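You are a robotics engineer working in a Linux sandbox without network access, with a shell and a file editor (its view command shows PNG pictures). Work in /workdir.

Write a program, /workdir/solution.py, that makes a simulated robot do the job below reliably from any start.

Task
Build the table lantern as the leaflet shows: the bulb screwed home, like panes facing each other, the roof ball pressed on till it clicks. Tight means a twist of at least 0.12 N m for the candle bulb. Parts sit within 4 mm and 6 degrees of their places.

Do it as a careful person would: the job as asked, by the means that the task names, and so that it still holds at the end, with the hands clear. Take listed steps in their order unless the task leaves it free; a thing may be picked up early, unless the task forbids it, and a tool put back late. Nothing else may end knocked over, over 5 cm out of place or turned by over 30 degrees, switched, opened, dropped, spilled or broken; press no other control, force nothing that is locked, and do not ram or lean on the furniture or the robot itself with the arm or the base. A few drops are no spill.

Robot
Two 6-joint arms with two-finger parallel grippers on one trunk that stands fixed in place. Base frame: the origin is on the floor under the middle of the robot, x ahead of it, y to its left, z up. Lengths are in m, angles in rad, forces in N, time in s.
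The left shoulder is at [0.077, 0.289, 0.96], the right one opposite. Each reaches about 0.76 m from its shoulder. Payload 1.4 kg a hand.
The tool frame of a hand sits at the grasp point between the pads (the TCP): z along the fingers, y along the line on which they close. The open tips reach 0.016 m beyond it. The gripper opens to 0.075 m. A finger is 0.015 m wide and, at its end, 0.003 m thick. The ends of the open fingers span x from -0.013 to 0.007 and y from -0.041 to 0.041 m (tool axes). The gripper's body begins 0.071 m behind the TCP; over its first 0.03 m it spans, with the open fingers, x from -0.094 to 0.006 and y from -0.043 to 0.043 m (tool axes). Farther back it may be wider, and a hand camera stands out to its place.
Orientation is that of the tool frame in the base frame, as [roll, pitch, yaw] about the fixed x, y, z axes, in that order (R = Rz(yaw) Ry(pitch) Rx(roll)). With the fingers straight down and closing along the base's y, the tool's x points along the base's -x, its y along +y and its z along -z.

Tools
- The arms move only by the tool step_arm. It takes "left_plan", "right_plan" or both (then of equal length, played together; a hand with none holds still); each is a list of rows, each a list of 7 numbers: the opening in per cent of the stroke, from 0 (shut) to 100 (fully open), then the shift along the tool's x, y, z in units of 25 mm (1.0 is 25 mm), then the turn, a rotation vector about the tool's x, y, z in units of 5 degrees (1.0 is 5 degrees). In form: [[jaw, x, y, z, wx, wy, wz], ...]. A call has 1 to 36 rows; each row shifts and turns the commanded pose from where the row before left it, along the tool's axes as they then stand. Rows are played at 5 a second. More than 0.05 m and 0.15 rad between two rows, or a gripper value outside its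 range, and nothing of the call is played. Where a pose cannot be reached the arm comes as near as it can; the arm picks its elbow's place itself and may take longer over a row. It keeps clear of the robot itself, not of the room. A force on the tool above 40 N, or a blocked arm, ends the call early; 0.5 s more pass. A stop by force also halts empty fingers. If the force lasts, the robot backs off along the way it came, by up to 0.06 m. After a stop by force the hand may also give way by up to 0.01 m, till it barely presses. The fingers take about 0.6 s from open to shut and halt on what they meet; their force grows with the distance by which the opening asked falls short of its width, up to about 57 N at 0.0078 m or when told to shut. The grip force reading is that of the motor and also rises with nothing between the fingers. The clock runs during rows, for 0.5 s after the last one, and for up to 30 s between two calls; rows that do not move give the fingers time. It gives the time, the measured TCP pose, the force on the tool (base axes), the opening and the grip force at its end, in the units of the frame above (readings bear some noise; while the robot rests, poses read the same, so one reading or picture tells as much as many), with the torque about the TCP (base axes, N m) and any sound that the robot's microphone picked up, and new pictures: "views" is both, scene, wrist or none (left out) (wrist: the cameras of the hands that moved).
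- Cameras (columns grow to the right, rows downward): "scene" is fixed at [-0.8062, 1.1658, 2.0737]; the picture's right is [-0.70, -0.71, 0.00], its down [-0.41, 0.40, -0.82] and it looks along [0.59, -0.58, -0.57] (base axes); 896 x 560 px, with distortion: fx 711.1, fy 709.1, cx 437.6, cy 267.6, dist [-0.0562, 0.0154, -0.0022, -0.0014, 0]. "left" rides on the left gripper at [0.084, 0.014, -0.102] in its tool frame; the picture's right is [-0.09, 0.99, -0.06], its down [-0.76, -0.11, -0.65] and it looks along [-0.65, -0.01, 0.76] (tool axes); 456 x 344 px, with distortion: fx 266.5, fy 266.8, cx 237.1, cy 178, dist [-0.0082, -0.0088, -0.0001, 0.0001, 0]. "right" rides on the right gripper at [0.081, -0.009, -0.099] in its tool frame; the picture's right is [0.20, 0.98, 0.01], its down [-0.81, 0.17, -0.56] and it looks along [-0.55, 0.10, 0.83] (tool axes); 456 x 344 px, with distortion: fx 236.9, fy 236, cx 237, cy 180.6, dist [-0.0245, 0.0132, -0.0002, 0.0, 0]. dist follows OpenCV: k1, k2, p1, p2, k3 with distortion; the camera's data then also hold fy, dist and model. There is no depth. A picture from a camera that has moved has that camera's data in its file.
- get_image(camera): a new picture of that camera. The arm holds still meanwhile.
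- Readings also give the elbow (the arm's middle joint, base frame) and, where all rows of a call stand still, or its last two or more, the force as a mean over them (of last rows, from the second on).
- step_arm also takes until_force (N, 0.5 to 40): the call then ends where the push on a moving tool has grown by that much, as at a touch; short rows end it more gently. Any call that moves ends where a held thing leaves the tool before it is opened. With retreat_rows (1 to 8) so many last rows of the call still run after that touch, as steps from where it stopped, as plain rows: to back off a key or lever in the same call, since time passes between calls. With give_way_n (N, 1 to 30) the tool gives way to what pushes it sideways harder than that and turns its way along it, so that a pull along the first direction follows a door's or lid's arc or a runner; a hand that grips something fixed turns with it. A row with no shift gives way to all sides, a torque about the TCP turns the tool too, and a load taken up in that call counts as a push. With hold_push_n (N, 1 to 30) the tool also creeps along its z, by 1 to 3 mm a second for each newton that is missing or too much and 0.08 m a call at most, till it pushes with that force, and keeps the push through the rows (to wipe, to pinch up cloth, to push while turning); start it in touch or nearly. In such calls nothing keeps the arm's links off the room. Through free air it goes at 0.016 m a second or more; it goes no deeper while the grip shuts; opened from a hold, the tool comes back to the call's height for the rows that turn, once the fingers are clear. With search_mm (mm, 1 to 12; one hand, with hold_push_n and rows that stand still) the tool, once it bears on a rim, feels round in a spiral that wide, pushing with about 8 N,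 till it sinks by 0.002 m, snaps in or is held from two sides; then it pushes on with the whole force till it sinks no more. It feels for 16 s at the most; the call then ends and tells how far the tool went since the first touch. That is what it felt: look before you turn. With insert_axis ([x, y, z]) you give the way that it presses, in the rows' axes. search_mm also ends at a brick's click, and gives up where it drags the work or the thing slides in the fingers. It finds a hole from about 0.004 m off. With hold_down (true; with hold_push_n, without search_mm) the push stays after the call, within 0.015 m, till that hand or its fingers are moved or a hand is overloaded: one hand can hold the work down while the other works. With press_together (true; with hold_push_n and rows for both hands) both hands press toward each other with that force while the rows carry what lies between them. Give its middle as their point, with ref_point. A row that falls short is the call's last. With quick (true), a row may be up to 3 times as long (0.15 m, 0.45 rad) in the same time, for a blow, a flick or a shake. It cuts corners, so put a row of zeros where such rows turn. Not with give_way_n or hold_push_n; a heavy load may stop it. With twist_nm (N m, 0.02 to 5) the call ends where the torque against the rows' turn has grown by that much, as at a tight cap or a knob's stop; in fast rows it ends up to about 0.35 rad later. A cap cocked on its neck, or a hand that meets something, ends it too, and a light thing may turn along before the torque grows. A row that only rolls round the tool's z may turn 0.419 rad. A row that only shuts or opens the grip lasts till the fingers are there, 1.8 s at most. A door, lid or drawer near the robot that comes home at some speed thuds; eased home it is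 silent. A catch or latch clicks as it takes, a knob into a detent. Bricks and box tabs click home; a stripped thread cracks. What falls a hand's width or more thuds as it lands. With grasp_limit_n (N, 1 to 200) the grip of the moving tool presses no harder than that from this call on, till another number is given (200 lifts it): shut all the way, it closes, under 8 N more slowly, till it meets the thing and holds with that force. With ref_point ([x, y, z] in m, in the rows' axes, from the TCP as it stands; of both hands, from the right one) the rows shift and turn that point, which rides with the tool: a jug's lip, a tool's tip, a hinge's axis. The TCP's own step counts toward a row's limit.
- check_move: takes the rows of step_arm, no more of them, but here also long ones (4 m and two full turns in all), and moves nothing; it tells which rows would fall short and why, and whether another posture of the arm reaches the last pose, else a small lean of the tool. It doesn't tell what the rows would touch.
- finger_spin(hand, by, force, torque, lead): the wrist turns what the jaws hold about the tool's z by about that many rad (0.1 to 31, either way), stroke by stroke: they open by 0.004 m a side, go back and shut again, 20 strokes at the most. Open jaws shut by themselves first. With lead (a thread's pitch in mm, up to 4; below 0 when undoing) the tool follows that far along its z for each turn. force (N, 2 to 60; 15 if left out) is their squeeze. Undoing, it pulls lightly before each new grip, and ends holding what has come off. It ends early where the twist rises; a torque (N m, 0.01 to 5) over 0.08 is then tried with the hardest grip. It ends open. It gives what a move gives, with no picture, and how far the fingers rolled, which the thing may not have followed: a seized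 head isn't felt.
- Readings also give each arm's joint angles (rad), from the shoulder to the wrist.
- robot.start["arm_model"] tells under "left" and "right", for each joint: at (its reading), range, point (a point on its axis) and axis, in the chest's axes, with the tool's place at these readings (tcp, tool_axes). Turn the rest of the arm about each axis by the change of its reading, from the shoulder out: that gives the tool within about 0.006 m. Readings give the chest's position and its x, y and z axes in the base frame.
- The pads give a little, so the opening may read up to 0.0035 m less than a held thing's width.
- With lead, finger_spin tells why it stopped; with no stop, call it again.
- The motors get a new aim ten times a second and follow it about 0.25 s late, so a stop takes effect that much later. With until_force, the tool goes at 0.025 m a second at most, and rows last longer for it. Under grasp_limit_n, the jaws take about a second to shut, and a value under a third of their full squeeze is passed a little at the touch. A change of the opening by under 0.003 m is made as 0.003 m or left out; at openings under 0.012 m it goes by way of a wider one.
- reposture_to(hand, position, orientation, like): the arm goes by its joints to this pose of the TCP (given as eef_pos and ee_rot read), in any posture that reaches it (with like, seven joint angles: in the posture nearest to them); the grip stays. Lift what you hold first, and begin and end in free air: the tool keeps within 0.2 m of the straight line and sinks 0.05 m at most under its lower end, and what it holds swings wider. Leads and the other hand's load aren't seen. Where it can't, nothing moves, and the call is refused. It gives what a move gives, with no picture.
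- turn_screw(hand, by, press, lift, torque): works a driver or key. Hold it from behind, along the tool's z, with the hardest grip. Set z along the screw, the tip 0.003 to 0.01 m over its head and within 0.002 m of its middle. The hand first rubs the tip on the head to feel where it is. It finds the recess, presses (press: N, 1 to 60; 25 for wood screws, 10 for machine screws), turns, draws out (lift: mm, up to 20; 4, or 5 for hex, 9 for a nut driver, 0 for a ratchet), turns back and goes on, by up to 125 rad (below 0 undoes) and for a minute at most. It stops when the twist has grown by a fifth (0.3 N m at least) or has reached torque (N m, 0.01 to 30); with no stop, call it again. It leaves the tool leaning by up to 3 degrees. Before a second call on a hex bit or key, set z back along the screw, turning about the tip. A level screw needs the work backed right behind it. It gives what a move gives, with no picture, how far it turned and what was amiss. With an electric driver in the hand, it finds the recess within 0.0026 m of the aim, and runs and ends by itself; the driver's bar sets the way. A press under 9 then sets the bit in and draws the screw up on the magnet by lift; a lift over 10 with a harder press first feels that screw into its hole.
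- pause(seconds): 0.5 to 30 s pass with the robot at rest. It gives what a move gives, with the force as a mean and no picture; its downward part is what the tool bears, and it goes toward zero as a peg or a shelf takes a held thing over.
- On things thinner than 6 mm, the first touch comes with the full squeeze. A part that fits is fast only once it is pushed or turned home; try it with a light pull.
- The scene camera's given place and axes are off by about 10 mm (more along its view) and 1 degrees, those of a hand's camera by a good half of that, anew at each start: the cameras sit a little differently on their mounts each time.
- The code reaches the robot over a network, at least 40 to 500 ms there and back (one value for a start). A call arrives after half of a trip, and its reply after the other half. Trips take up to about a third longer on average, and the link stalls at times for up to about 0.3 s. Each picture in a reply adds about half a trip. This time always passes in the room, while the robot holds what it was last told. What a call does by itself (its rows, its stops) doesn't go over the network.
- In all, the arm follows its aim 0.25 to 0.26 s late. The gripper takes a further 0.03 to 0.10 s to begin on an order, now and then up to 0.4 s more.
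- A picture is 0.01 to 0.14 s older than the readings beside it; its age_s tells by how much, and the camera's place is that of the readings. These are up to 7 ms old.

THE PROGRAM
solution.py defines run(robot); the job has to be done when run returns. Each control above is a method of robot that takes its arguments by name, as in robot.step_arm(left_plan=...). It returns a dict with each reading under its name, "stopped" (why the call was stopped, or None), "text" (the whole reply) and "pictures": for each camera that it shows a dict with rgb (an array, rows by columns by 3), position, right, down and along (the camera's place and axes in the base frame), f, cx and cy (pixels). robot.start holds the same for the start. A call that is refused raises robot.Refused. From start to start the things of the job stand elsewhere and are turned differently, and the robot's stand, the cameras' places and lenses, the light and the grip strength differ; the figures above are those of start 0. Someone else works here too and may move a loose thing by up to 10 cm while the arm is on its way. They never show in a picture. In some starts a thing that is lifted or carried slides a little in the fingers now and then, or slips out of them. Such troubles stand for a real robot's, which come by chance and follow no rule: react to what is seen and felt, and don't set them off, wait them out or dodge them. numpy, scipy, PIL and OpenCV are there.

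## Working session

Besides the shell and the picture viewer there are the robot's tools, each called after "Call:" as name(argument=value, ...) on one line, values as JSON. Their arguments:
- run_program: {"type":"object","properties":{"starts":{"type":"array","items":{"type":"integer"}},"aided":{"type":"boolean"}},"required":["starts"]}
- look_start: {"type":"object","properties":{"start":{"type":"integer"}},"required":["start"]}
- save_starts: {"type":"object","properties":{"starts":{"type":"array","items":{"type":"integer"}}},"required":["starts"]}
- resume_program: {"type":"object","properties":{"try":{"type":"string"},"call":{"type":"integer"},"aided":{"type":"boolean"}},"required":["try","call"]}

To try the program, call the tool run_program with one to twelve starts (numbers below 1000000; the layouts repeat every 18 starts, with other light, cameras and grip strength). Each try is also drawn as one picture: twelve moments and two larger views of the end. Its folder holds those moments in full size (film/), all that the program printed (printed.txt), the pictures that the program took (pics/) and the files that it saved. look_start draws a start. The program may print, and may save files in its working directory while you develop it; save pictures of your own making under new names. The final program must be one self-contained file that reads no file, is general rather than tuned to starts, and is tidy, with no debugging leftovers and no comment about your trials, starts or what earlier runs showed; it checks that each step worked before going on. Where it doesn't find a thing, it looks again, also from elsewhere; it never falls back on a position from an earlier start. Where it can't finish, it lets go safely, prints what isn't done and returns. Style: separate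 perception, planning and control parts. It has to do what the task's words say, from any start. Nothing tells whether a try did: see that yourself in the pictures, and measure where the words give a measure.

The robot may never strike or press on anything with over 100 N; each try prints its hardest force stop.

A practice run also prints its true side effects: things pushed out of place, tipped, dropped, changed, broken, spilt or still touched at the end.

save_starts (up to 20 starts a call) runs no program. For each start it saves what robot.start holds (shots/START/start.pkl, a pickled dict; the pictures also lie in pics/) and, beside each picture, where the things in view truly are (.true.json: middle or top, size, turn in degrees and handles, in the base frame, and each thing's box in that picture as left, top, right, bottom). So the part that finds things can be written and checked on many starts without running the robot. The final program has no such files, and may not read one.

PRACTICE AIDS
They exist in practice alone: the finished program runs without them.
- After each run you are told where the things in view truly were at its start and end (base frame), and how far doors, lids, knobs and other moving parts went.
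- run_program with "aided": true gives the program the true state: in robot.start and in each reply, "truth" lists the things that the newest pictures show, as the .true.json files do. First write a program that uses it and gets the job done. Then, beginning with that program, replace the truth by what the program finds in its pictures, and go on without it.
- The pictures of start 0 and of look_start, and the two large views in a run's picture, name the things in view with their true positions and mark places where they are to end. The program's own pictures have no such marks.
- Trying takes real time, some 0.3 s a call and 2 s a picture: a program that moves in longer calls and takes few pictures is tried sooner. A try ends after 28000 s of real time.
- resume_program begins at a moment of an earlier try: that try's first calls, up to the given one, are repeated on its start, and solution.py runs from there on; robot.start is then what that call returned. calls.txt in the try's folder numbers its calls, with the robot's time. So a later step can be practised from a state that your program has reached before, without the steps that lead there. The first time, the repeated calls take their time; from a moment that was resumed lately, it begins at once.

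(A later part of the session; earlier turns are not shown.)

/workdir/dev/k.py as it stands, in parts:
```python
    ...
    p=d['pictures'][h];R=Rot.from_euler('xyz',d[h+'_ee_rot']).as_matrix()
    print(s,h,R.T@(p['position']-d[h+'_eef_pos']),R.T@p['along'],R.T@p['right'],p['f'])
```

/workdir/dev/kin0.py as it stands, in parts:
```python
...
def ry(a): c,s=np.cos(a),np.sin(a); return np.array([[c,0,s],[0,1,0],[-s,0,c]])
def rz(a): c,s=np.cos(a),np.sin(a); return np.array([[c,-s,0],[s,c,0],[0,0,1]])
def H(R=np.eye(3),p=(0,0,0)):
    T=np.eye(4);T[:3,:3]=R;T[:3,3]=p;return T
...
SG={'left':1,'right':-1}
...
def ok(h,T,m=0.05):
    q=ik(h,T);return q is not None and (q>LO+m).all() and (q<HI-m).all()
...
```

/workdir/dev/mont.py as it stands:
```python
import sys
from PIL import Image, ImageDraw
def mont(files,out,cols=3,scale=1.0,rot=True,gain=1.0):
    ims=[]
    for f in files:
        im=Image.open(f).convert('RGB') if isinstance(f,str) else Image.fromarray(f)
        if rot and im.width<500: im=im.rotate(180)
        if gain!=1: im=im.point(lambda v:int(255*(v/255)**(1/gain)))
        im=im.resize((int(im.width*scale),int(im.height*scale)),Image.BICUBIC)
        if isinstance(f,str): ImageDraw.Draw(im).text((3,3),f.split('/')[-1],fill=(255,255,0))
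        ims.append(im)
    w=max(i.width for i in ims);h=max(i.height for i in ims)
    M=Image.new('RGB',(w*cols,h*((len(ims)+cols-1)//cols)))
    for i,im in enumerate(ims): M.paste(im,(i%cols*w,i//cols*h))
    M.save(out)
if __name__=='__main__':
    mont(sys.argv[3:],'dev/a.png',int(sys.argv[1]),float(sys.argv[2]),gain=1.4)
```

View /workdir/dev/a.png

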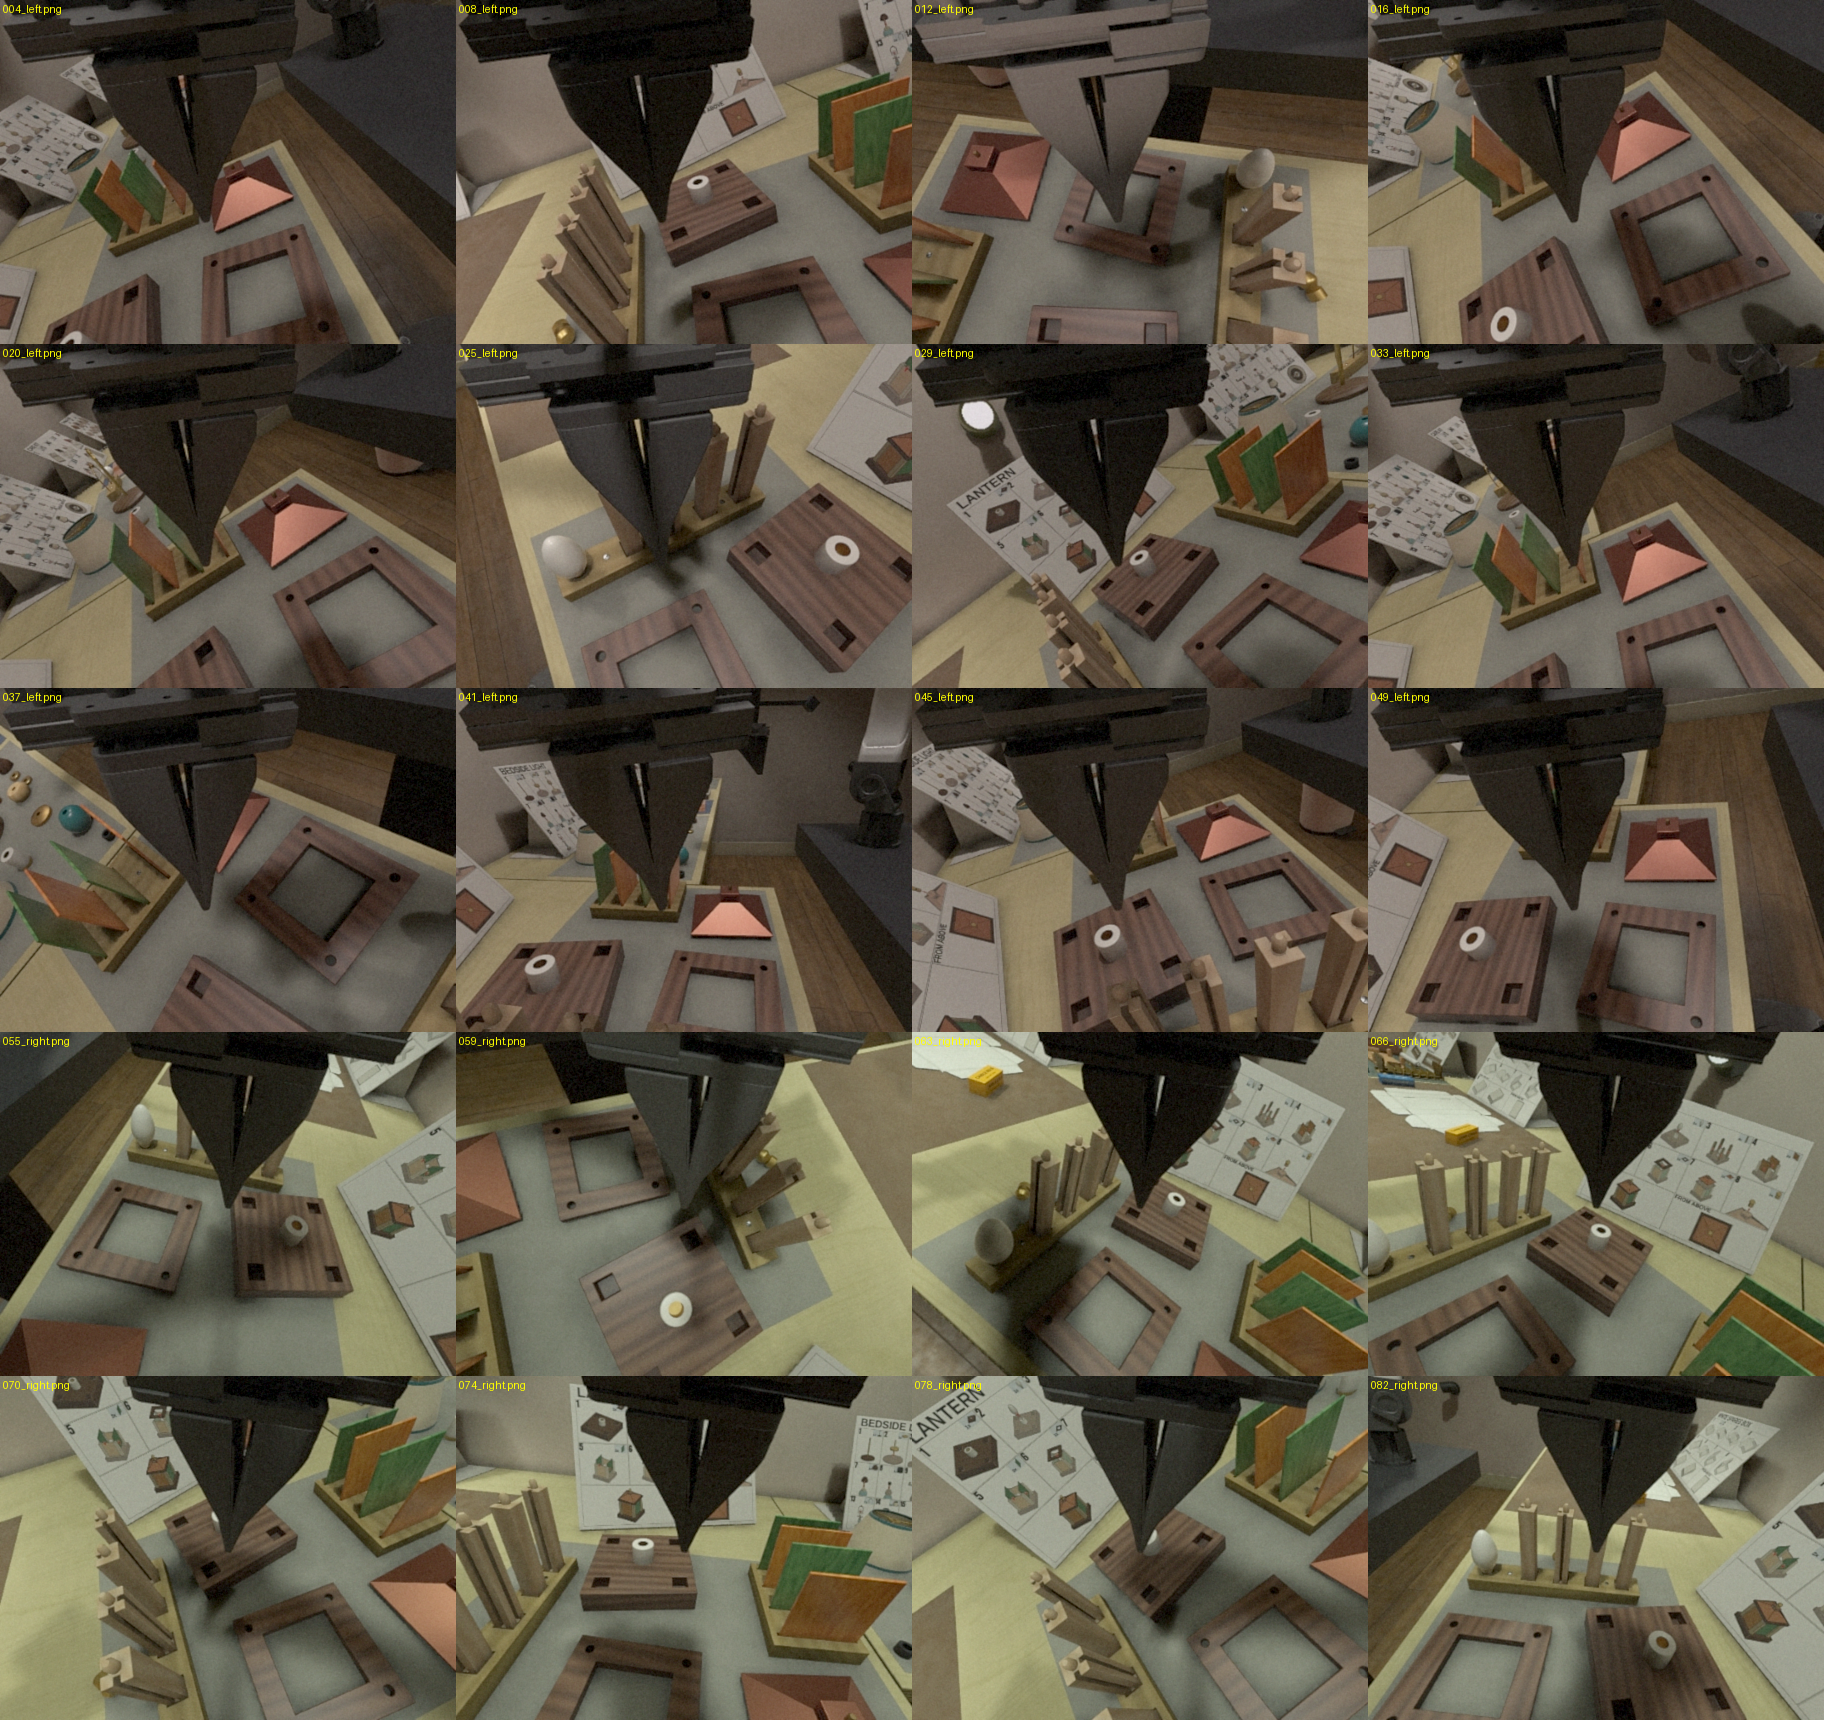

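```bash
cd /workdir; python dev/mont.py 2 2.1 runs/004_start3/pics/{059_right,045_left,012_left,082_right}.png; python - <<'E'
import json,numpy as np
rows=[]
for s in range(18):
    th={}
    for c in ['scene','left','right']:
        for t in json.load(open(f'shots/{s}/pics/000_{c}.true.json'))['things']:
            if 'size' in t: th.setdefault(t['name'],{})[tuple(t['centre'])]=t
    g=lambda n:list(th[n].values())
    if 'candle bulb' not in th: continue
    p=g('lantern plinth')[0];z=p['foot_top_z'][0]
    P=np.array([t['centre'] for t in g('grooved post')]);b=g('candle bulb')[0]
    d=P[3,:2]-np.array(b['centre'][:2]);d/=np.linalg.norm(d);n=np.array([-d[1],d[0]]);o=P[:,:2].mean(0)
    N=np.array([t['centre'][:2] for t in g('lantern pane')])-o
    sc=(p['size'][0]/0.15+g('grooved post')[0]['size'][2]/.148+g('top frame')[0]['size'][0]/.138+g('copper roof')[0]['size'][0]/.124)/4
    rows.append([*p['size'][1:],*g('grooved post')[0]['size'][1:],g('grooved post')[0]['foot_top_z'][0]-z,*g('lantern pane')[0]['size'][::2],g('lantern pane')[0]['foot_top_z'][0]-z,*g('top frame')[0]['size'][1:],*g('copper roof')[0]['size'][1:],*b['size'][1:],b['foot_top_z'][0]-z,*g('roof ball')[0]['size'][1:],(P[3,:2]-P[0,:2])@d/3,(np.array(b['centre'][:2])-o)@d]/np.array(sc))
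    loc=lambda nm:np.round([(np.array(g(nm)[0]['centre'][:2])-o)@v for v in (d,n)],3)
    print(s,round(sc,3),z,np.round(np.sort(N@d)/sc,3),np.round((N@n).mean(),3),'pl',loc('lantern plinth'),'fr',loc('top frame'),'rf',loc('copper roof'),'ball',loc('roof ball'), loc('leaflet') if 'leaflet' in th else '')
print(np.round(np.mean(rows,0)*1e3,2));print(np.round(np.std(rows,0)*1e3,2))
E
```

```text
1 1.005 0.736 [0.002 0.045 0.087 0.13 ] -0.375 pl [ 0.131 -0.195] fr [-0.1   -0.152] rf [-0.091 -0.361] ball [-0.001  0.105] [ 0.377 -0.201]
2 0.986 0.733 [-0.003  0.046  0.088  0.124] -0.375 pl [ 0.095 -0.144] fr [-0.117 -0.171] rf [-0.096 -0.37 ] ball [-0.029  0.119] 
3 1.059 0.738 [-0.01   0.039  0.082  0.118] -0.375 pl [ 0.109 -0.131] fr [-0.103 -0.154] rf [-0.114 -0.345] ball [-0.037  0.079] 
4 1.02 0.737 [-0.007  0.042  0.085  0.121] -0.375 pl [ 0.114 -0.121] fr [-0.11 -0.13] rf [-0.108 -0.315] ball [ 0.172 -0.422] 
5 0.92 0.746 [0.003 0.052 0.094 0.131] -0.375 pl [ 0.074 -0.145] fr [-0.117 -0.142] rf [-0.109 -0.366] ball [ 0.188 -0.181] 
6 1.014 0.732 [-0.008  0.041  0.084  0.12 ] -0.375 pl [ 0.126 -0.137] fr [-0.074 -0.117] rf [-0.139 -0.35 ] ball [ 0.173 -0.281] 
7 0.978 0.748 [-0.004  0.045  0.087  0.124] -0.375 pl [ 0.08  -0.128] fr [-0.109 -0.129] rf [-0.109 -0.356] ball [ 0.128 -0.294] 
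8 1.0 0.74 [-0.006  0.042  0.084  0.121] -0.375 pl [ 0.083 -0.15 ] fr [-0.101 -0.137] rf [-0.124 -0.319] ball [ 0.217 -0.109] 
9 1.044 0.735 [-0.009  0.033  0.077  0.119] -0.374 pl [ 0.114 -0.14 ] fr [-0.089 -0.109] rf [-0.111 -0.379] ball [ 0.161 -0.304] 
10 0.954 0.73 [-0.001  0.047  0.09   0.127] -0.375 pl [ 0.105 -0.164] fr [-0.08 -0.12] rf [-0.118 -0.382] ball [ 0.279 -0.44 ] 
11 0.934 0.748 [0.002 0.05  0.092 0.129] -0.375 pl [ 0.101 -0.192] fr [-0.085 -0.158] rf [-0.095 -0.374] ball [-0.143  0.069] 
12 0.978 0.732 [-0.003  0.045  0.089  0.125] -0.375 pl [ 0.148 -0.186] fr [-0.08 -0.21] rf [-0.116 -0.393] ball [ 0.172 -0.313] 
13 1.044 0.741 [-0.009  0.04   0.083  0.119] -0.375 pl [ 0.085 -0.12 ] fr [-0.095 -0.176] rf [-0.1  -0.35] ball [ 0.132 -0.271] 
14 0.966 0.743 [-0.003  0.044  0.087  0.13 ] -0.375 pl [ 0.089 -0.11 ] fr [-0.097 -0.118] rf [-0.096 -0.367] ball [ 0.154 -0.271] 
15 1.059 0.74 [-0.011  0.038  0.08   0.117] -0.375 pl [ 0.101 -0.177] fr [-0.106 -0.134] rf [-0.117 -0.337] ball [ 0.2  -0.33] 
16 0.912 0.742 [0.011 0.053 0.096 0.138] -0.375 pl [ 0.091 -0.176] fr [-0.101 -0.153] rf [-0.102 -0.319] ball [ 0.052 -0.063] 
17 1.02 0.732 [-0.008  0.041  0.084  0.12 ] -0.375 pl [ 0.068 -0.151] fr [-0.103 -0.128] rf [-0.106 -0.334] ball [ 0.137 -0.457] 
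[ 150.12   60.92   20.31  148.1     6.21   93.77  118.03    5.15  138.04
   13.14  123.78   62.98   35.57   89.14    8.23   20.71   28.47   48.64
 -136.84]
[0.13 0.31 0.33 0.19 0.37 0.37 0.37 0.42 0.19 0.26 0.25 0.28 0.27 0.28
 0.36 0.24 0.26 0.14 0.34]
```

View /workdir/dev/a.png

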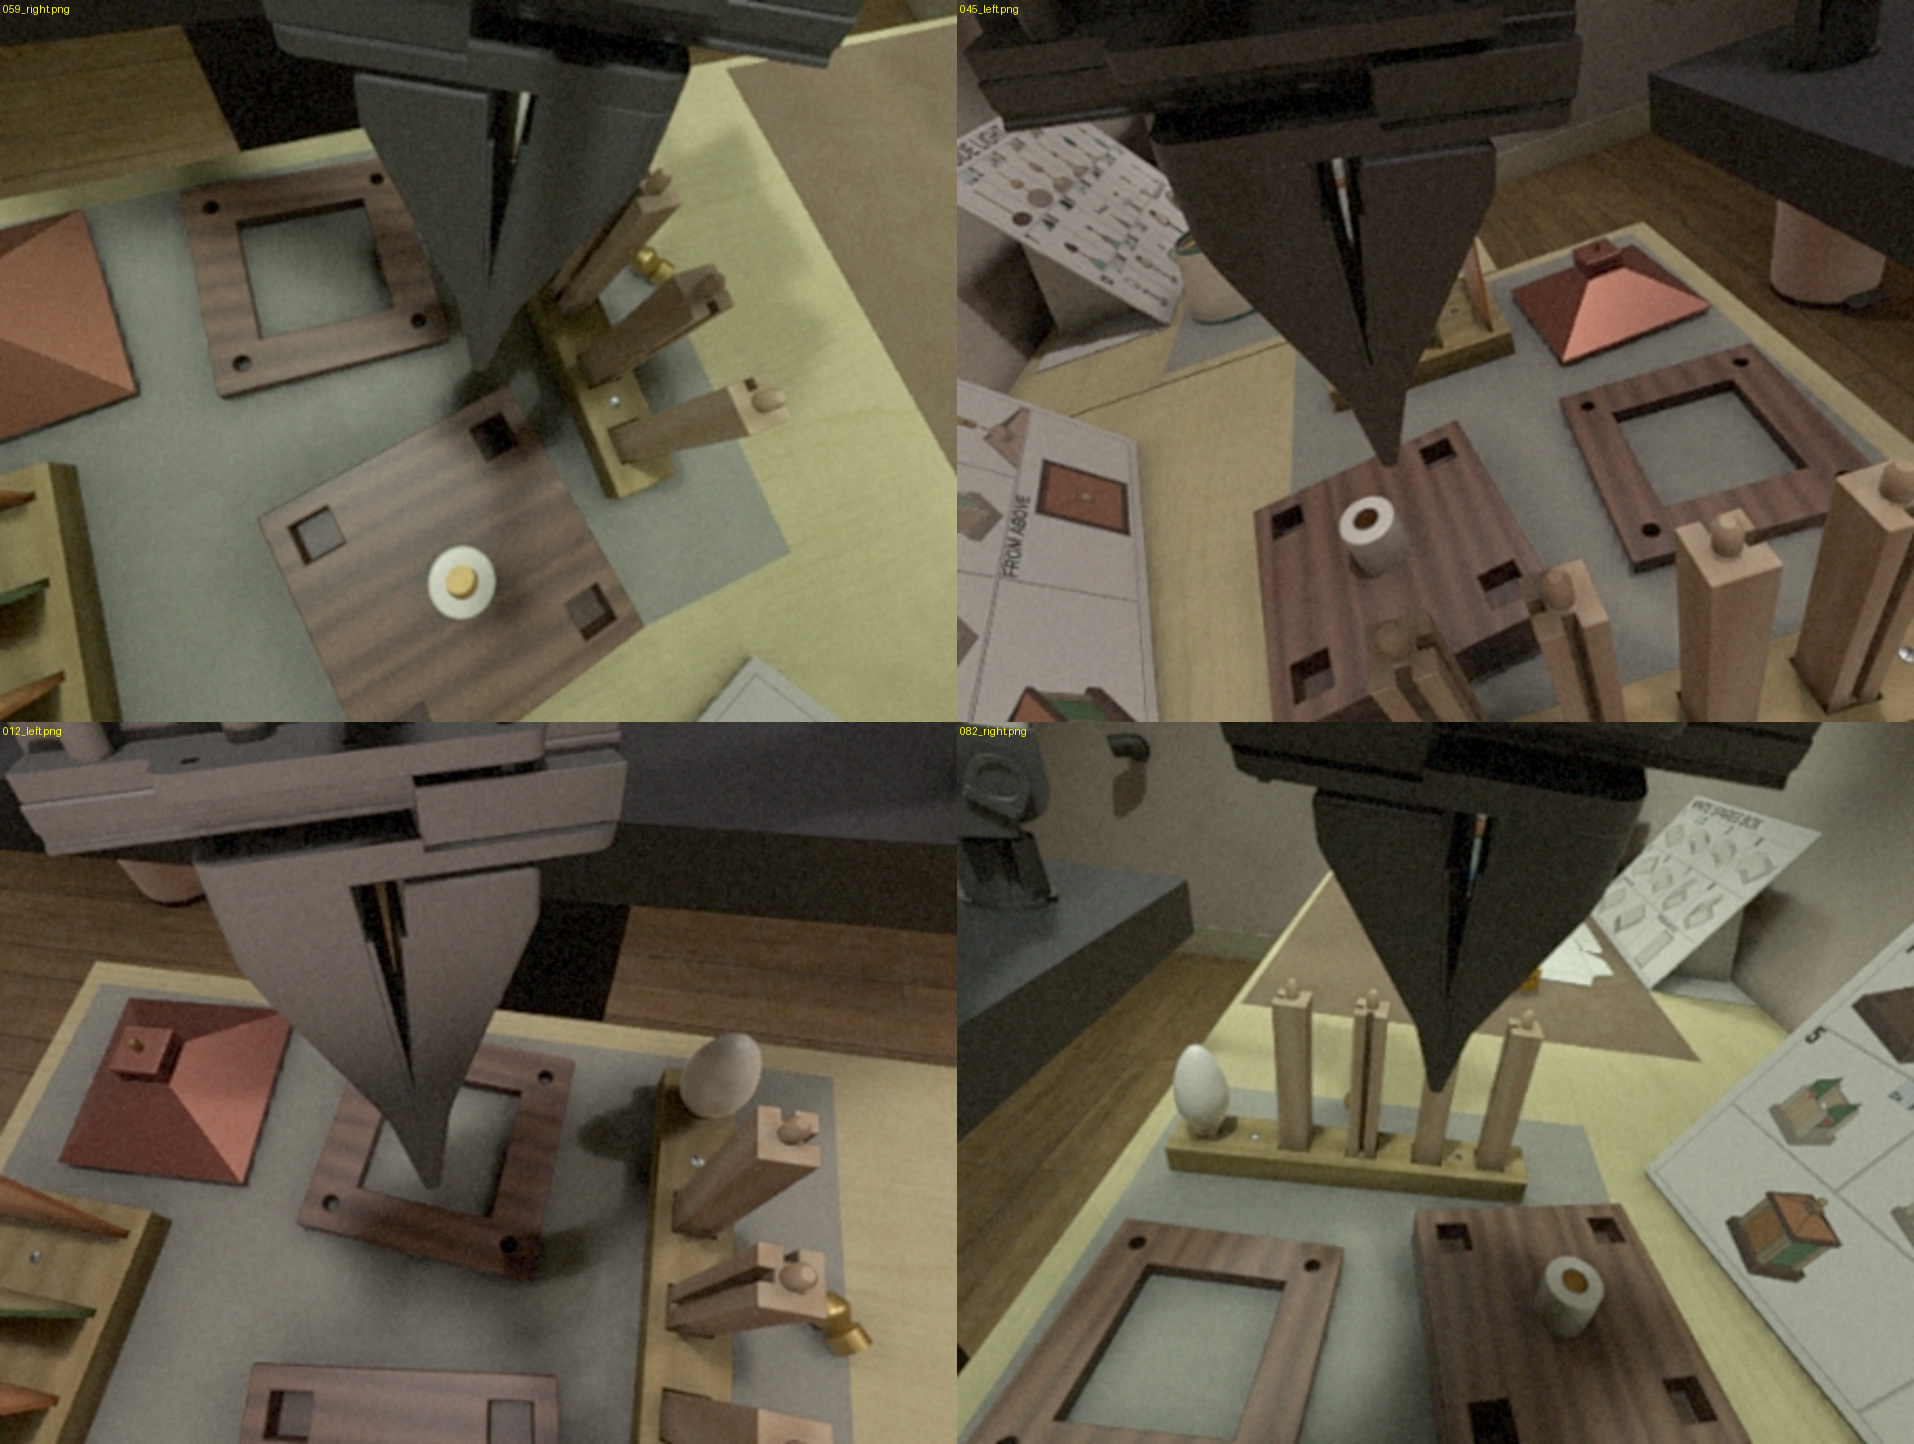

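```bash
cd /workdir
cat > dev/vis0.py <<'E'
import sys; sys.path.insert(0,'/workdir/dev')
from kin0 import *
import cv2
from scipy.spatial import ConvexHull
class Shape:
    def __init__(s): s.P=[];s.T=[];s.N1=[];s.N2=[];s.W=[];s.solids=[];s.lathes=[]
    def edge(s,a,b,n1,n2,w=1,n=None):
        a=np.array(a,float);b=np.array(b,float);L=np.linalg.norm(b-a)
        n=n or max(2,int(L/4+0.37))
        if FIX is not None:
            if FIX['rec']: FIX['l'].append(n)
            else: n=FIX['l'][FIX['i']];FIX['i']+=1
        for t in (np.arange(n)+0.75)/(n+0.5): s.P.append(a+t*(b-a));s.T.append((b-a)/n);s.N1.append(n1);s.N2.append(n2);s.W.append(w)
    def solid(s,V):
        E=ConvexHull(V).equations;E=E[np.unique(np.round(E,4),axis=0,return_index=True)[1]];s.solids.append(E)
    def frustum(s,h0,z0,h1,z1,c=(0,0),foot=0.4,solid=True,top=1):
        S=np.array([[1,1],[-1,1],[-1,-1],[1,-1]]);A=np.c_[S*h0+c,[z0]*4];B=np.c_[S*h1+c,[z1]*4]
        N=[np.cross(A[(i+1)%4]-A[i],B[i]-A[i]) for i in range(4)];N=[n/np.linalg.norm(n) for n in N]
        for i in range(4):
            j=(i+1)%4
            if foot: s.edge(A[i],A[j],N[i],(0,0,-1),foot)
            if top: s.edge(B[i],B[j],N[i],(0,0,1),top)
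            if np.linalg.norm(B[i]-A[i])>8: s.edge(A[i],B[i],N[i],N[i-1])
        if solid: s.solid(np.r_[A,B])
        return s
    def box(s,h,z0,z1,**k): return s.frustum(h,z0,h,z1,**k)
    def rect(s,h,z,c=(0,0),w=1):
        A=np.c_[np.array([[1,1],[-1,1],[-1,-1],[1,-1]])*h+c,[z]*4]
        for i in range(4): s.edge(A[i-1],A[i],(0,0,1),(0,0,1),w)
    def circle(s,r,z,c=(0,0),w=1,n=16):
        for a in np.arange(n)*2*np.pi/n:
            s.P.append([c[0]+r*np.cos(a),c[1]+r*np.sin(a),z]);s.T.append(np.array([-np.sin(a),np.cos(a),0])*r*2*np.pi/n);s.N1.append((0,0,1));s.N2.append((np.cos(a),np.sin(a),0));s.W.append(w)
    def lathe(s,prof):
        prof=np.array(prof,float);m=(prof[1:]+prof[:-1])/2;d=np.diff(prof,axis=0);L=np.linalg.norm(d,axis=1)
        s.lathes.append(np.c_[m,d[:,1]/L,-d[:,0]/L,L])
        a=np.arange(10)*np.pi/5;pp=prof[np.unique(np.linspace(0,len(prof)-1,5).astype(int))];s.solid(np.concatenate([np.c_[r*np.cos(a),r*np.sin(a),[z]*10] for r,z in pp]))
    def done(s):
        for k in ('P','T','N1','N2'): setattr(s,k,np.array(getattr(s,k),float).reshape(-1,3))
        s.W=np.array(s.W,float);return s
    def samples(s,C):
        v=C-s.P;v/=np.linalg.norm(v,axis=1,keepdims=True)
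        f1=(v*s.N1).sum(1);f2=(v*s.N2).sum(1)
        P=[s.P];T=[s.T];W=[s.W*(np.maximum(f1,f2)>0.05)]
        for l in s.lathes:
            r,z,nr,nz,L=l.T;k=(nr*r+nz*(z-C[2]))/(nr*np.hypot(*C[:2])+1e-9)
            for sg in (1,-1):
                a=np.arctan2(C[1],C[0])+sg*np.arccos(np.clip(k,-1,1));p=np.c_[r*np.cos(a),r*np.sin(a),z];n=np.c_[nr*np.cos(a),nr*np.sin(a),nz]
                t=np.cross(n,p-C);P.append(p);T.append(t/np.linalg.norm(t,axis=1,keepdims=True)*L[:,None]);W.append((abs(k)<1)*1.0)
        return np.concatenate(P),np.concatenate(T),np.concatenate(W)
    def hides(s,P,C,eps=0.8):
        hid=np.zeros(len(P),bool)
        for E in s.solids:
            a=P@E[:,:3].T+E[:,3]+eps;b=(E[:,:3]@C+E[:,3]+eps)[None]
            t=a/(a-b+1e-12)
            lo=np.where(a>0,np.where(b>0,2,t),0).max(1);hi=np.where((a<=0)&(b>0),t,1).min(1)
            hid|=lo<hi
        return hid
FIX=None
G=dict(pl_h=28,pl_c=52,pl_hole=10.7,so_r=14,so_i=7,fr_in=40,fr_hole=5,rf_z0=6,rf_z1=8,rf_z2=38,ch=13,ch_z=54,pin_r=2.5,
  po_z=136,peg_r=4,gr_w=2.2,gr_d=5.5,rk_x0=-160,rk_x1=95,rk_y=18,rk_h=22,pr_x=80,pr_y=56,pr_h=20,pl=74,fr=68,rf=61,po=10,fr_c=52,so_z=60,fr_h=13)
def models(g):
    g=type('g',(),g);M={}
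    s=Shape().box(g.pl,0,g.pl_h)
    for c in ([1,1],[-1,1],[-1,-1],[1,-1]): s.rect(g.pl_hole,g.pl_h,np.array(c)*g.pl_c)
    s.lathe([(g.so_r,z) for z in np.linspace(g.pl_h,g.so_z,8)]);s.circle(g.so_r,g.so_z,n=20);s.circle(g.so_i,g.so_z,n=10);M['plinth']=s.done()
    s=Shape().box(g.fr,0,g.fr_h,solid=False);s.rect(g.fr_in,g.fr_h);s.rect(g.fr_in,0,w=0.4)
    for k in range(4):
        R=rz(k*np.pi/2);s.solid(np.array([[x,y,z] for x in (g.fr_in,g.fr) for y in (-g.fr,g.fr) for z in (0,g.fr_h)])@R.T);s.circle(g.fr_hole,g.fr_h,(R@[g.fr_c,g.fr_c,0])[:2],n=8)
    M['frame']=s.done()
    s=Shape().box(g.rf,g.rf_z0,g.rf_z1,top=0,foot=1).frustum(g.rf,g.rf_z1,g.ch,g.rf_z2,foot=1,top=0.4).box(g.ch,g.rf_z2,g.ch_z,foot=0);M['roof']=s.done()
    s=Shape().box(g.po,0,g.po_z);s.lathe([(g.peg_r,g.po_z),(g.peg_r,139),(g.peg_r,142),(g.peg_r*.87,144),(g.peg_r*.5,145.5),(0.1,146)]);M['post']=s.done()
    M['rack']=Shape().box(np.array([(g.rk_x1-g.rk_x0)/2,g.rk_y]),0,g.rk_h,c=((g.rk_x1+g.rk_x0)/2,0)).done()
    M['prack']=Shape().box(np.array([g.pr_x,g.pr_y]),0,g.pr_h).done()
    M['pane']=Shape().box(np.array([46.25,1.5]),-58.25,58.25).done()
    s=Shape();s.lathe([(7,0),(7,20),(10,28),(15,38),(17.5,50),(16,64),(11,78),(5,86),(.1,88)]);M['bulb']=s.done()
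    return M
class Cam:
    def __init__(s,p):
        s.T=H(np.c_[p['right'],p['down'],p['along']],p['position']);u,_,v=np.linalg.svd(s.T[:3,:3]);s.T[:3,:3]=u@v
        s.f=np.array([p['f'],p['fy']]);s.c=np.array([p['cx'],p['cy']]);s.d=np.array(p['dist']);s.rgb=p['rgb'];s.mask=None
    def img(s): return cv2.GaussianBlur(np.sqrt(s.rgb.astype(np.float32)+8)*16,(0,0),0.6)
    def pix(s,X):
        x=X[:,:2]/np.maximum(X[:,2:],1e-3);x=np.clip(x,-1.6,1.6);r=(x*x).sum(1,keepdims=True);k1,k2,p1,p2,k3=s.d
        xy=x[:,:1]*x[:,1:]
        return (x*(1+k1*r+k2*r*r)+2*xy*[p1,p2]+(r+2*x*x)*[p2,p1])*s.f+s.c
    def proj(s,P,T=None):
        T=s.T if T is None else T
        return s.pix((P-T[:3,3])@T[:3,:3])
def expm(x): return H(Rot.from_rotvec(x[3:]).as_matrix(),x[:3])
def logm(T): return np.r_[T[:3,3],Rot.from_matrix(T[:3,:3]).as_rotvec()]
inv=np.linalg.inv
def tf(T,P): return np.asarray(P)@T[:3,:3].T+T[:3,3]
def scene_samples(objs,M,sc,C,occl=True):
    P=[];T=[];W=[];I=[]
    for i,(k,X) in enumerate(objs):
        p,t,w=M[k].samples(tf(inv(X),C)/sc);P.append(tf(X,p*sc));T.append(t*sc@X[:3,:3].T);W.append(w*(k!='bulb'));I.append(np.full(len(w),i))
    P,T,W,I=map(np.concatenate,(P,T,W,I))
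    if occl:
      for k,X in objs:
        v=np.nonzero(W)[0];Xi=inv(X);W[v[M[k].hides(tf(Xi,P[v])/sc,tf(Xi,C)/sc)]]=0
    return P,T,W,I
def project_samples(cam,P,T,W):
    u=cam.proj(P);t=cam.proj(P+T*0.5)-cam.proj(P-T*0.5);L=np.linalg.norm(t,axis=1);t/=L[:,None]+1e-9
    h,w=cam.rgb.shape[:2];ok=(u[:,0]>4)&(u[:,0]<w-5)&(u[:,1]>4)&(u[:,1]<h-5)&((P-cam.T[:3,3])@cam.T[:3,2]>0.03)
    if cam.mask is not None: ok[ok]=~cam.mask[u[ok,1].astype(int),u[ok,0].astype(int)]
    return u,np.c_[-t[:,1],t[:,0]],W*ok*np.minimum(L/5,1)
def measure(im,u,n,R,sig):
    d=np.arange(-R-2,R+2.1,0.5);t=np.c_[n[:,1],-n[:,0]]
    pr=0
    for k in (-2,-1,0,1,2):
        X=(u[:,None]+d[None,:,None]*n[:,None]+k*t[:,None]).astype(np.float32);pr=pr+cv2.remap(im,X[...,0],X[...,1],cv2.INTER_LINEAR,borderMode=cv2.BORDER_REPLICATE)/5
    g=np.linalg.norm(pr[:,3:]-pr[:,:-3],axis=2)/1.5;d=(d[3:]+d[:-3])/2
    a,b,c=g[:,:-2],g[:,1:-1],g[:,2:];d=d[1:-1]
    sc=((b>=a)&(b>c)&(b>3))*np.sqrt(b)*np.exp(-d**2/2/sig**2);j=sc.argmax(1);i=np.arange(len(u))
    a,b,c=a[i,j],b[i,j],c[i,j]
    return d[j]+0.25*np.clip((a-c)/(a-2*b+c-1e-9),-1,1),(sc[i,j]>0)*b**2/(b**2+8**2)
def jcam(cam,P,n):
    X=(P-cam.T[:3,3])@cam.T[:3,:3];m=n*cam.f/X[:,2:];g=np.c_[m,-(m*X[:,:2]).sum(1)/X[:,2]]
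    return -np.c_[g,np.cross(X,g)],g@cam.T[:3,:3].T
def orient_maps(im,mask,blur):
    gx=cv2.Sobel(im,-1,1,0)/8;gy=cv2.Sobel(im,-1,0,1)/8
    a=(gx*gx-gy*gy).sum(2);b=2*(gx*gy).sum(2);m=(gx*gx+gy*gy).sum(2)+6**2
    O=np.dstack([a/m,b/m])
    if mask is not None: O[mask]=0
    return cv2.GaussianBlur(O,(0,0),blur)
def coarse(cam,im,P,T,W,R=40,rolls=range(-6,7,2),zs=(-0.015,0,0.015)):
    O=cv2.copyMakeBorder(orient_maps(im,cam.mask,2),R,R,R,R,cv2.BORDER_CONSTANT);T0=cam.T.copy();best=(-1,)
    for ro in rolls:
      for z in zs:
        cam.T=T0@expm(np.array([0,0,z,0,0,np.radians(ro)]));u,n,w=project_samples(cam,P,T,W);k=w>0
        A=np.zeros(im.shape[:2]+(2,),np.float32);np.add.at(A,(np.round(u[k,1]).astype(int),np.round(u[k,0]).astype(int)),np.c_[n[k,0]**2-n[k,1]**2,2*n[k,0]*n[k,1]]*w[k,None])
        _,m,_,l=cv2.minMaxLoc(cv2.matchTemplate(O,A,cv2.TM_CCORR))
        if m>best[0]: best=(m,cam.T.copy(),np.array(l)-R,P[k],u[k])
    m,cam.T,sh,p,u=best
    for it in range(3):
        e=u+sh-cam.proj(p);J=np.r_[jcam(cam,p,np.tile([1.,0],(len(p),1)))[0],jcam(cam,p,np.tile([0,1.],(len(p),1)))[0]][:,3:]
        cam.T=cam.T@expm(np.r_[0,0,0,np.linalg.lstsq(J,e.T.ravel(),rcond=None)[0]])
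def refine(cam,im,P,T,W,sched=(8,6,5,4,3,2,2,1.5,1.5)):
    T0=cam.T.copy();L=np.diag(1/np.array([.02]*3+[.05]*3)**2)
    for sig in sched:
        u,n,w=project_samples(cam,P,T,W);k=w>0
        d,c=measure(im,u[k],n[k],int(2*sig),sig);J=jcam(cam,P[k],n[k])[0];x=np.zeros(6)
        for it in range(4):
            e=d-J@x;ww=w[k]*c/(1+(e/(sig*0.35))**2)**2
            x=np.linalg.solve(J.T@(J*ww[:,None])+L,J.T@(ww*d)-L@logm(inv(T0)@cam.T))
        cam.T=cam.T@expm(x)
    return (w[k]*c*(abs(e)<1)).sum()/w[k].sum(),w[k].sum()
def draw(cam,P,T,W,z=2):
    u,n,w=project_samples(cam,P,T,W);im=cv2.resize((255*(cam.rgb/255)**0.7).astype(np.uint8),None,fx=z,fy=z,interpolation=cv2.INTER_CUBIC)
    for p in u[w>0]: cv2.circle(im,tuple(int(x) for x in np.round(((p+0.5)*z-0.5)*8)),6,(0,255,255),-1,cv2.LINE_AA,3)
    return im
def truth_objs(L):
    th={}
    for e in L[:3]+L[10:40:5]:
        for t in e[1].get('truth',[]):
            if 'size' in t: th.setdefault(t['name'],{}).setdefault(tuple(np.round(t['centre'],2)),t)
    g=lambda n:list(th[n].values())
    p=g('lantern plinth')[0];z=p['foot_top_z'][0]
    sc=(p['size'][0]/148+g('grooved post')[0]['size'][2]/146+g('top frame')[0]['size'][0]/136+g('copper roof')[0]['size'][0]/122)/4
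    X=lambda t,zz:H(rz(np.radians(t['yaw'])),[*t['centre'][:2],zz])
    objs=[('plinth',X(p,z)),('frame',X(g('top frame')[0],z)),('roof',X(g('copper roof')[0],z))]
    o=np.mean([t['centre'][:2] for t in g('grooved post')],0);b=g('candle bulb')[0];d=o-b['centre'][:2];a=np.arctan2(d[1],d[0])
    objs+=[('rack',H(rz(a),[*o,z]))];objs+=[('prack',objs[-1][1]@H(p=(0.0625,-0.375,0)))]
    objs+=[('post',X(t,z+6*sc)) for t in g('grooved post')]+[('bulb',X(b,z+8*sc))]
    pn=sorted(g('lantern pane'),key=lambda t:np.array(t['centre'][:2])@d)
    for i,t in enumerate(pn):
        x=tf(inv(objs[4][1]),t['centre'])[0];lean=np.sign(x-PS[i]*sc)
        objs+=[('pane',H(rz(a)@ry(lean*0.055)@rz(np.pi/2),t['centre']))]
    return objs,sc
PS=(-63,-21,21,63)
E
cat > dev/fit1.py <<'E'
from vis0 import *
from mont import mont
run=sys.argv[1];L=pickle.load(open(f'runs/{run}/log.pkl','rb'));objs,sc=truth_objs(L);M=models(G);print(sc,[k for k,_ in objs])
out=[];ims=[]
for h in SG:
    E=[e for e in L if e[0]=='cal' and h in e[1]['pictures']]
    A=np.array([e[1]['pictures'][h]['rgb'].mean(2) for e in E]);m=np.percentile(A,60,axis=0)<38
    m=cv2.morphologyEx(m.astype(np.uint8),cv2.MORPH_OPEN,np.ones((3,3)));m[270:]=1;m[:100]=0;m=cv2.dilate(m,np.ones((11,11)))>0
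    for e in E:
        cam=Cam(e[1]['pictures'][h]);cam.mask=m;T0=cam.T.copy();im=cam.img()
        P,T,W,I=scene_samples(objs,M,sc,cam.T[:3,3]);coarse(cam,im,P,T,W);q=refine(cam,im,P,T,W)
        P,T,W,I=scene_samples(objs,M,sc,cam.T[:3,3]);q=refine(cam,im,P,T,W,(4,3,2,1.5))
        x=logm(inv(T0)@cam.T);out.append((h,e,cam,T0,q))
        if len(out)%4==0: print(h,np.round(q,2),np.round(x[:3]*1e3,1),np.round(np.degrees(x[3:]),1))
        if len(out)%12==8: ims.append(draw(cam,P,T,W)[::-1,::-1].copy())
pickle.dump((objs,sc,out),open(f'dev/fit_{run}.pkl','wb'));mont(ims,'dev/a.png',2)
E
time python dev/fit1.py 004_start3
```

```text
0.0010742416734114335 ['plinth', 'frame', 'roof', 'rack', 'prack', 'post', 'post', 'post', 'post', 'bulb', 'pane', 'pane', 'pane', 'pane']
left [  0.43 696.89] [ -8.7  -9.5 -14.8] [-2.7 -0.2 -1.8]
left [  0.61 647.98] [ 0.3 12.9 -5.2] [2.1 0.9 0.5]
left [  0.62 581.16] [-10.    6.4   0.5] [-0.1  2.   0.7]
left [  0.61 493.87] [-0.4 -8.7 -4.9] [-1.6 -1.7 -0.9]
left [  0.57 762.23] [-11.9   2.4  -6.7] [-1.7  0.7 -0.6]
left [  0.64 483.18] [-8.1  4.3  1.9] [-0.4  1.3  0.9]
left [  0.64 480.39] [-5.9  4.1 -0.3] [0.1 0.8 1.5]
left [  0.66 663.76] [-9.3  7.2 -2.3] [0.8 1.5 1.4]
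right [  0.62 562.31] [ 8.8 -5.8 -5.1] [-1.9 -0.6 -2. ]
right [  0.55 695.32] [ 4.4  6.1 -1.1] [ 0.9 -0.4 -1.4]
right [  0.56 793.86] [14.7 -1.7 -5.9] [-2.   0.4 -0.1]
right [  0.58 460.28] [ 5.5  5.  -3.5] [-0.1 -0.7 -2.1]
right [  0.58 932.72] [10.3 -3.2 -9.3] [-2.   1.2 -0.1]
right [  0.55 686.39] [ 0.7 -5.  -5.1] [-1.3  2.6 -0.6]
right [  0.6  441.78] [ 8.6 -1.6 -5.7] [-1.8 -0.1 -1. ]
right [  0.61 484.05] [ 7.8  3.2 -2.3] [-1.3  0.7 -0.7]
right [  0.67 458.92] [ 5.8  1.  -2.7] [-0.8 -0.3 -1.6]
real	0m26.382s
user	0m25.955s
sys	0m0.560s
```

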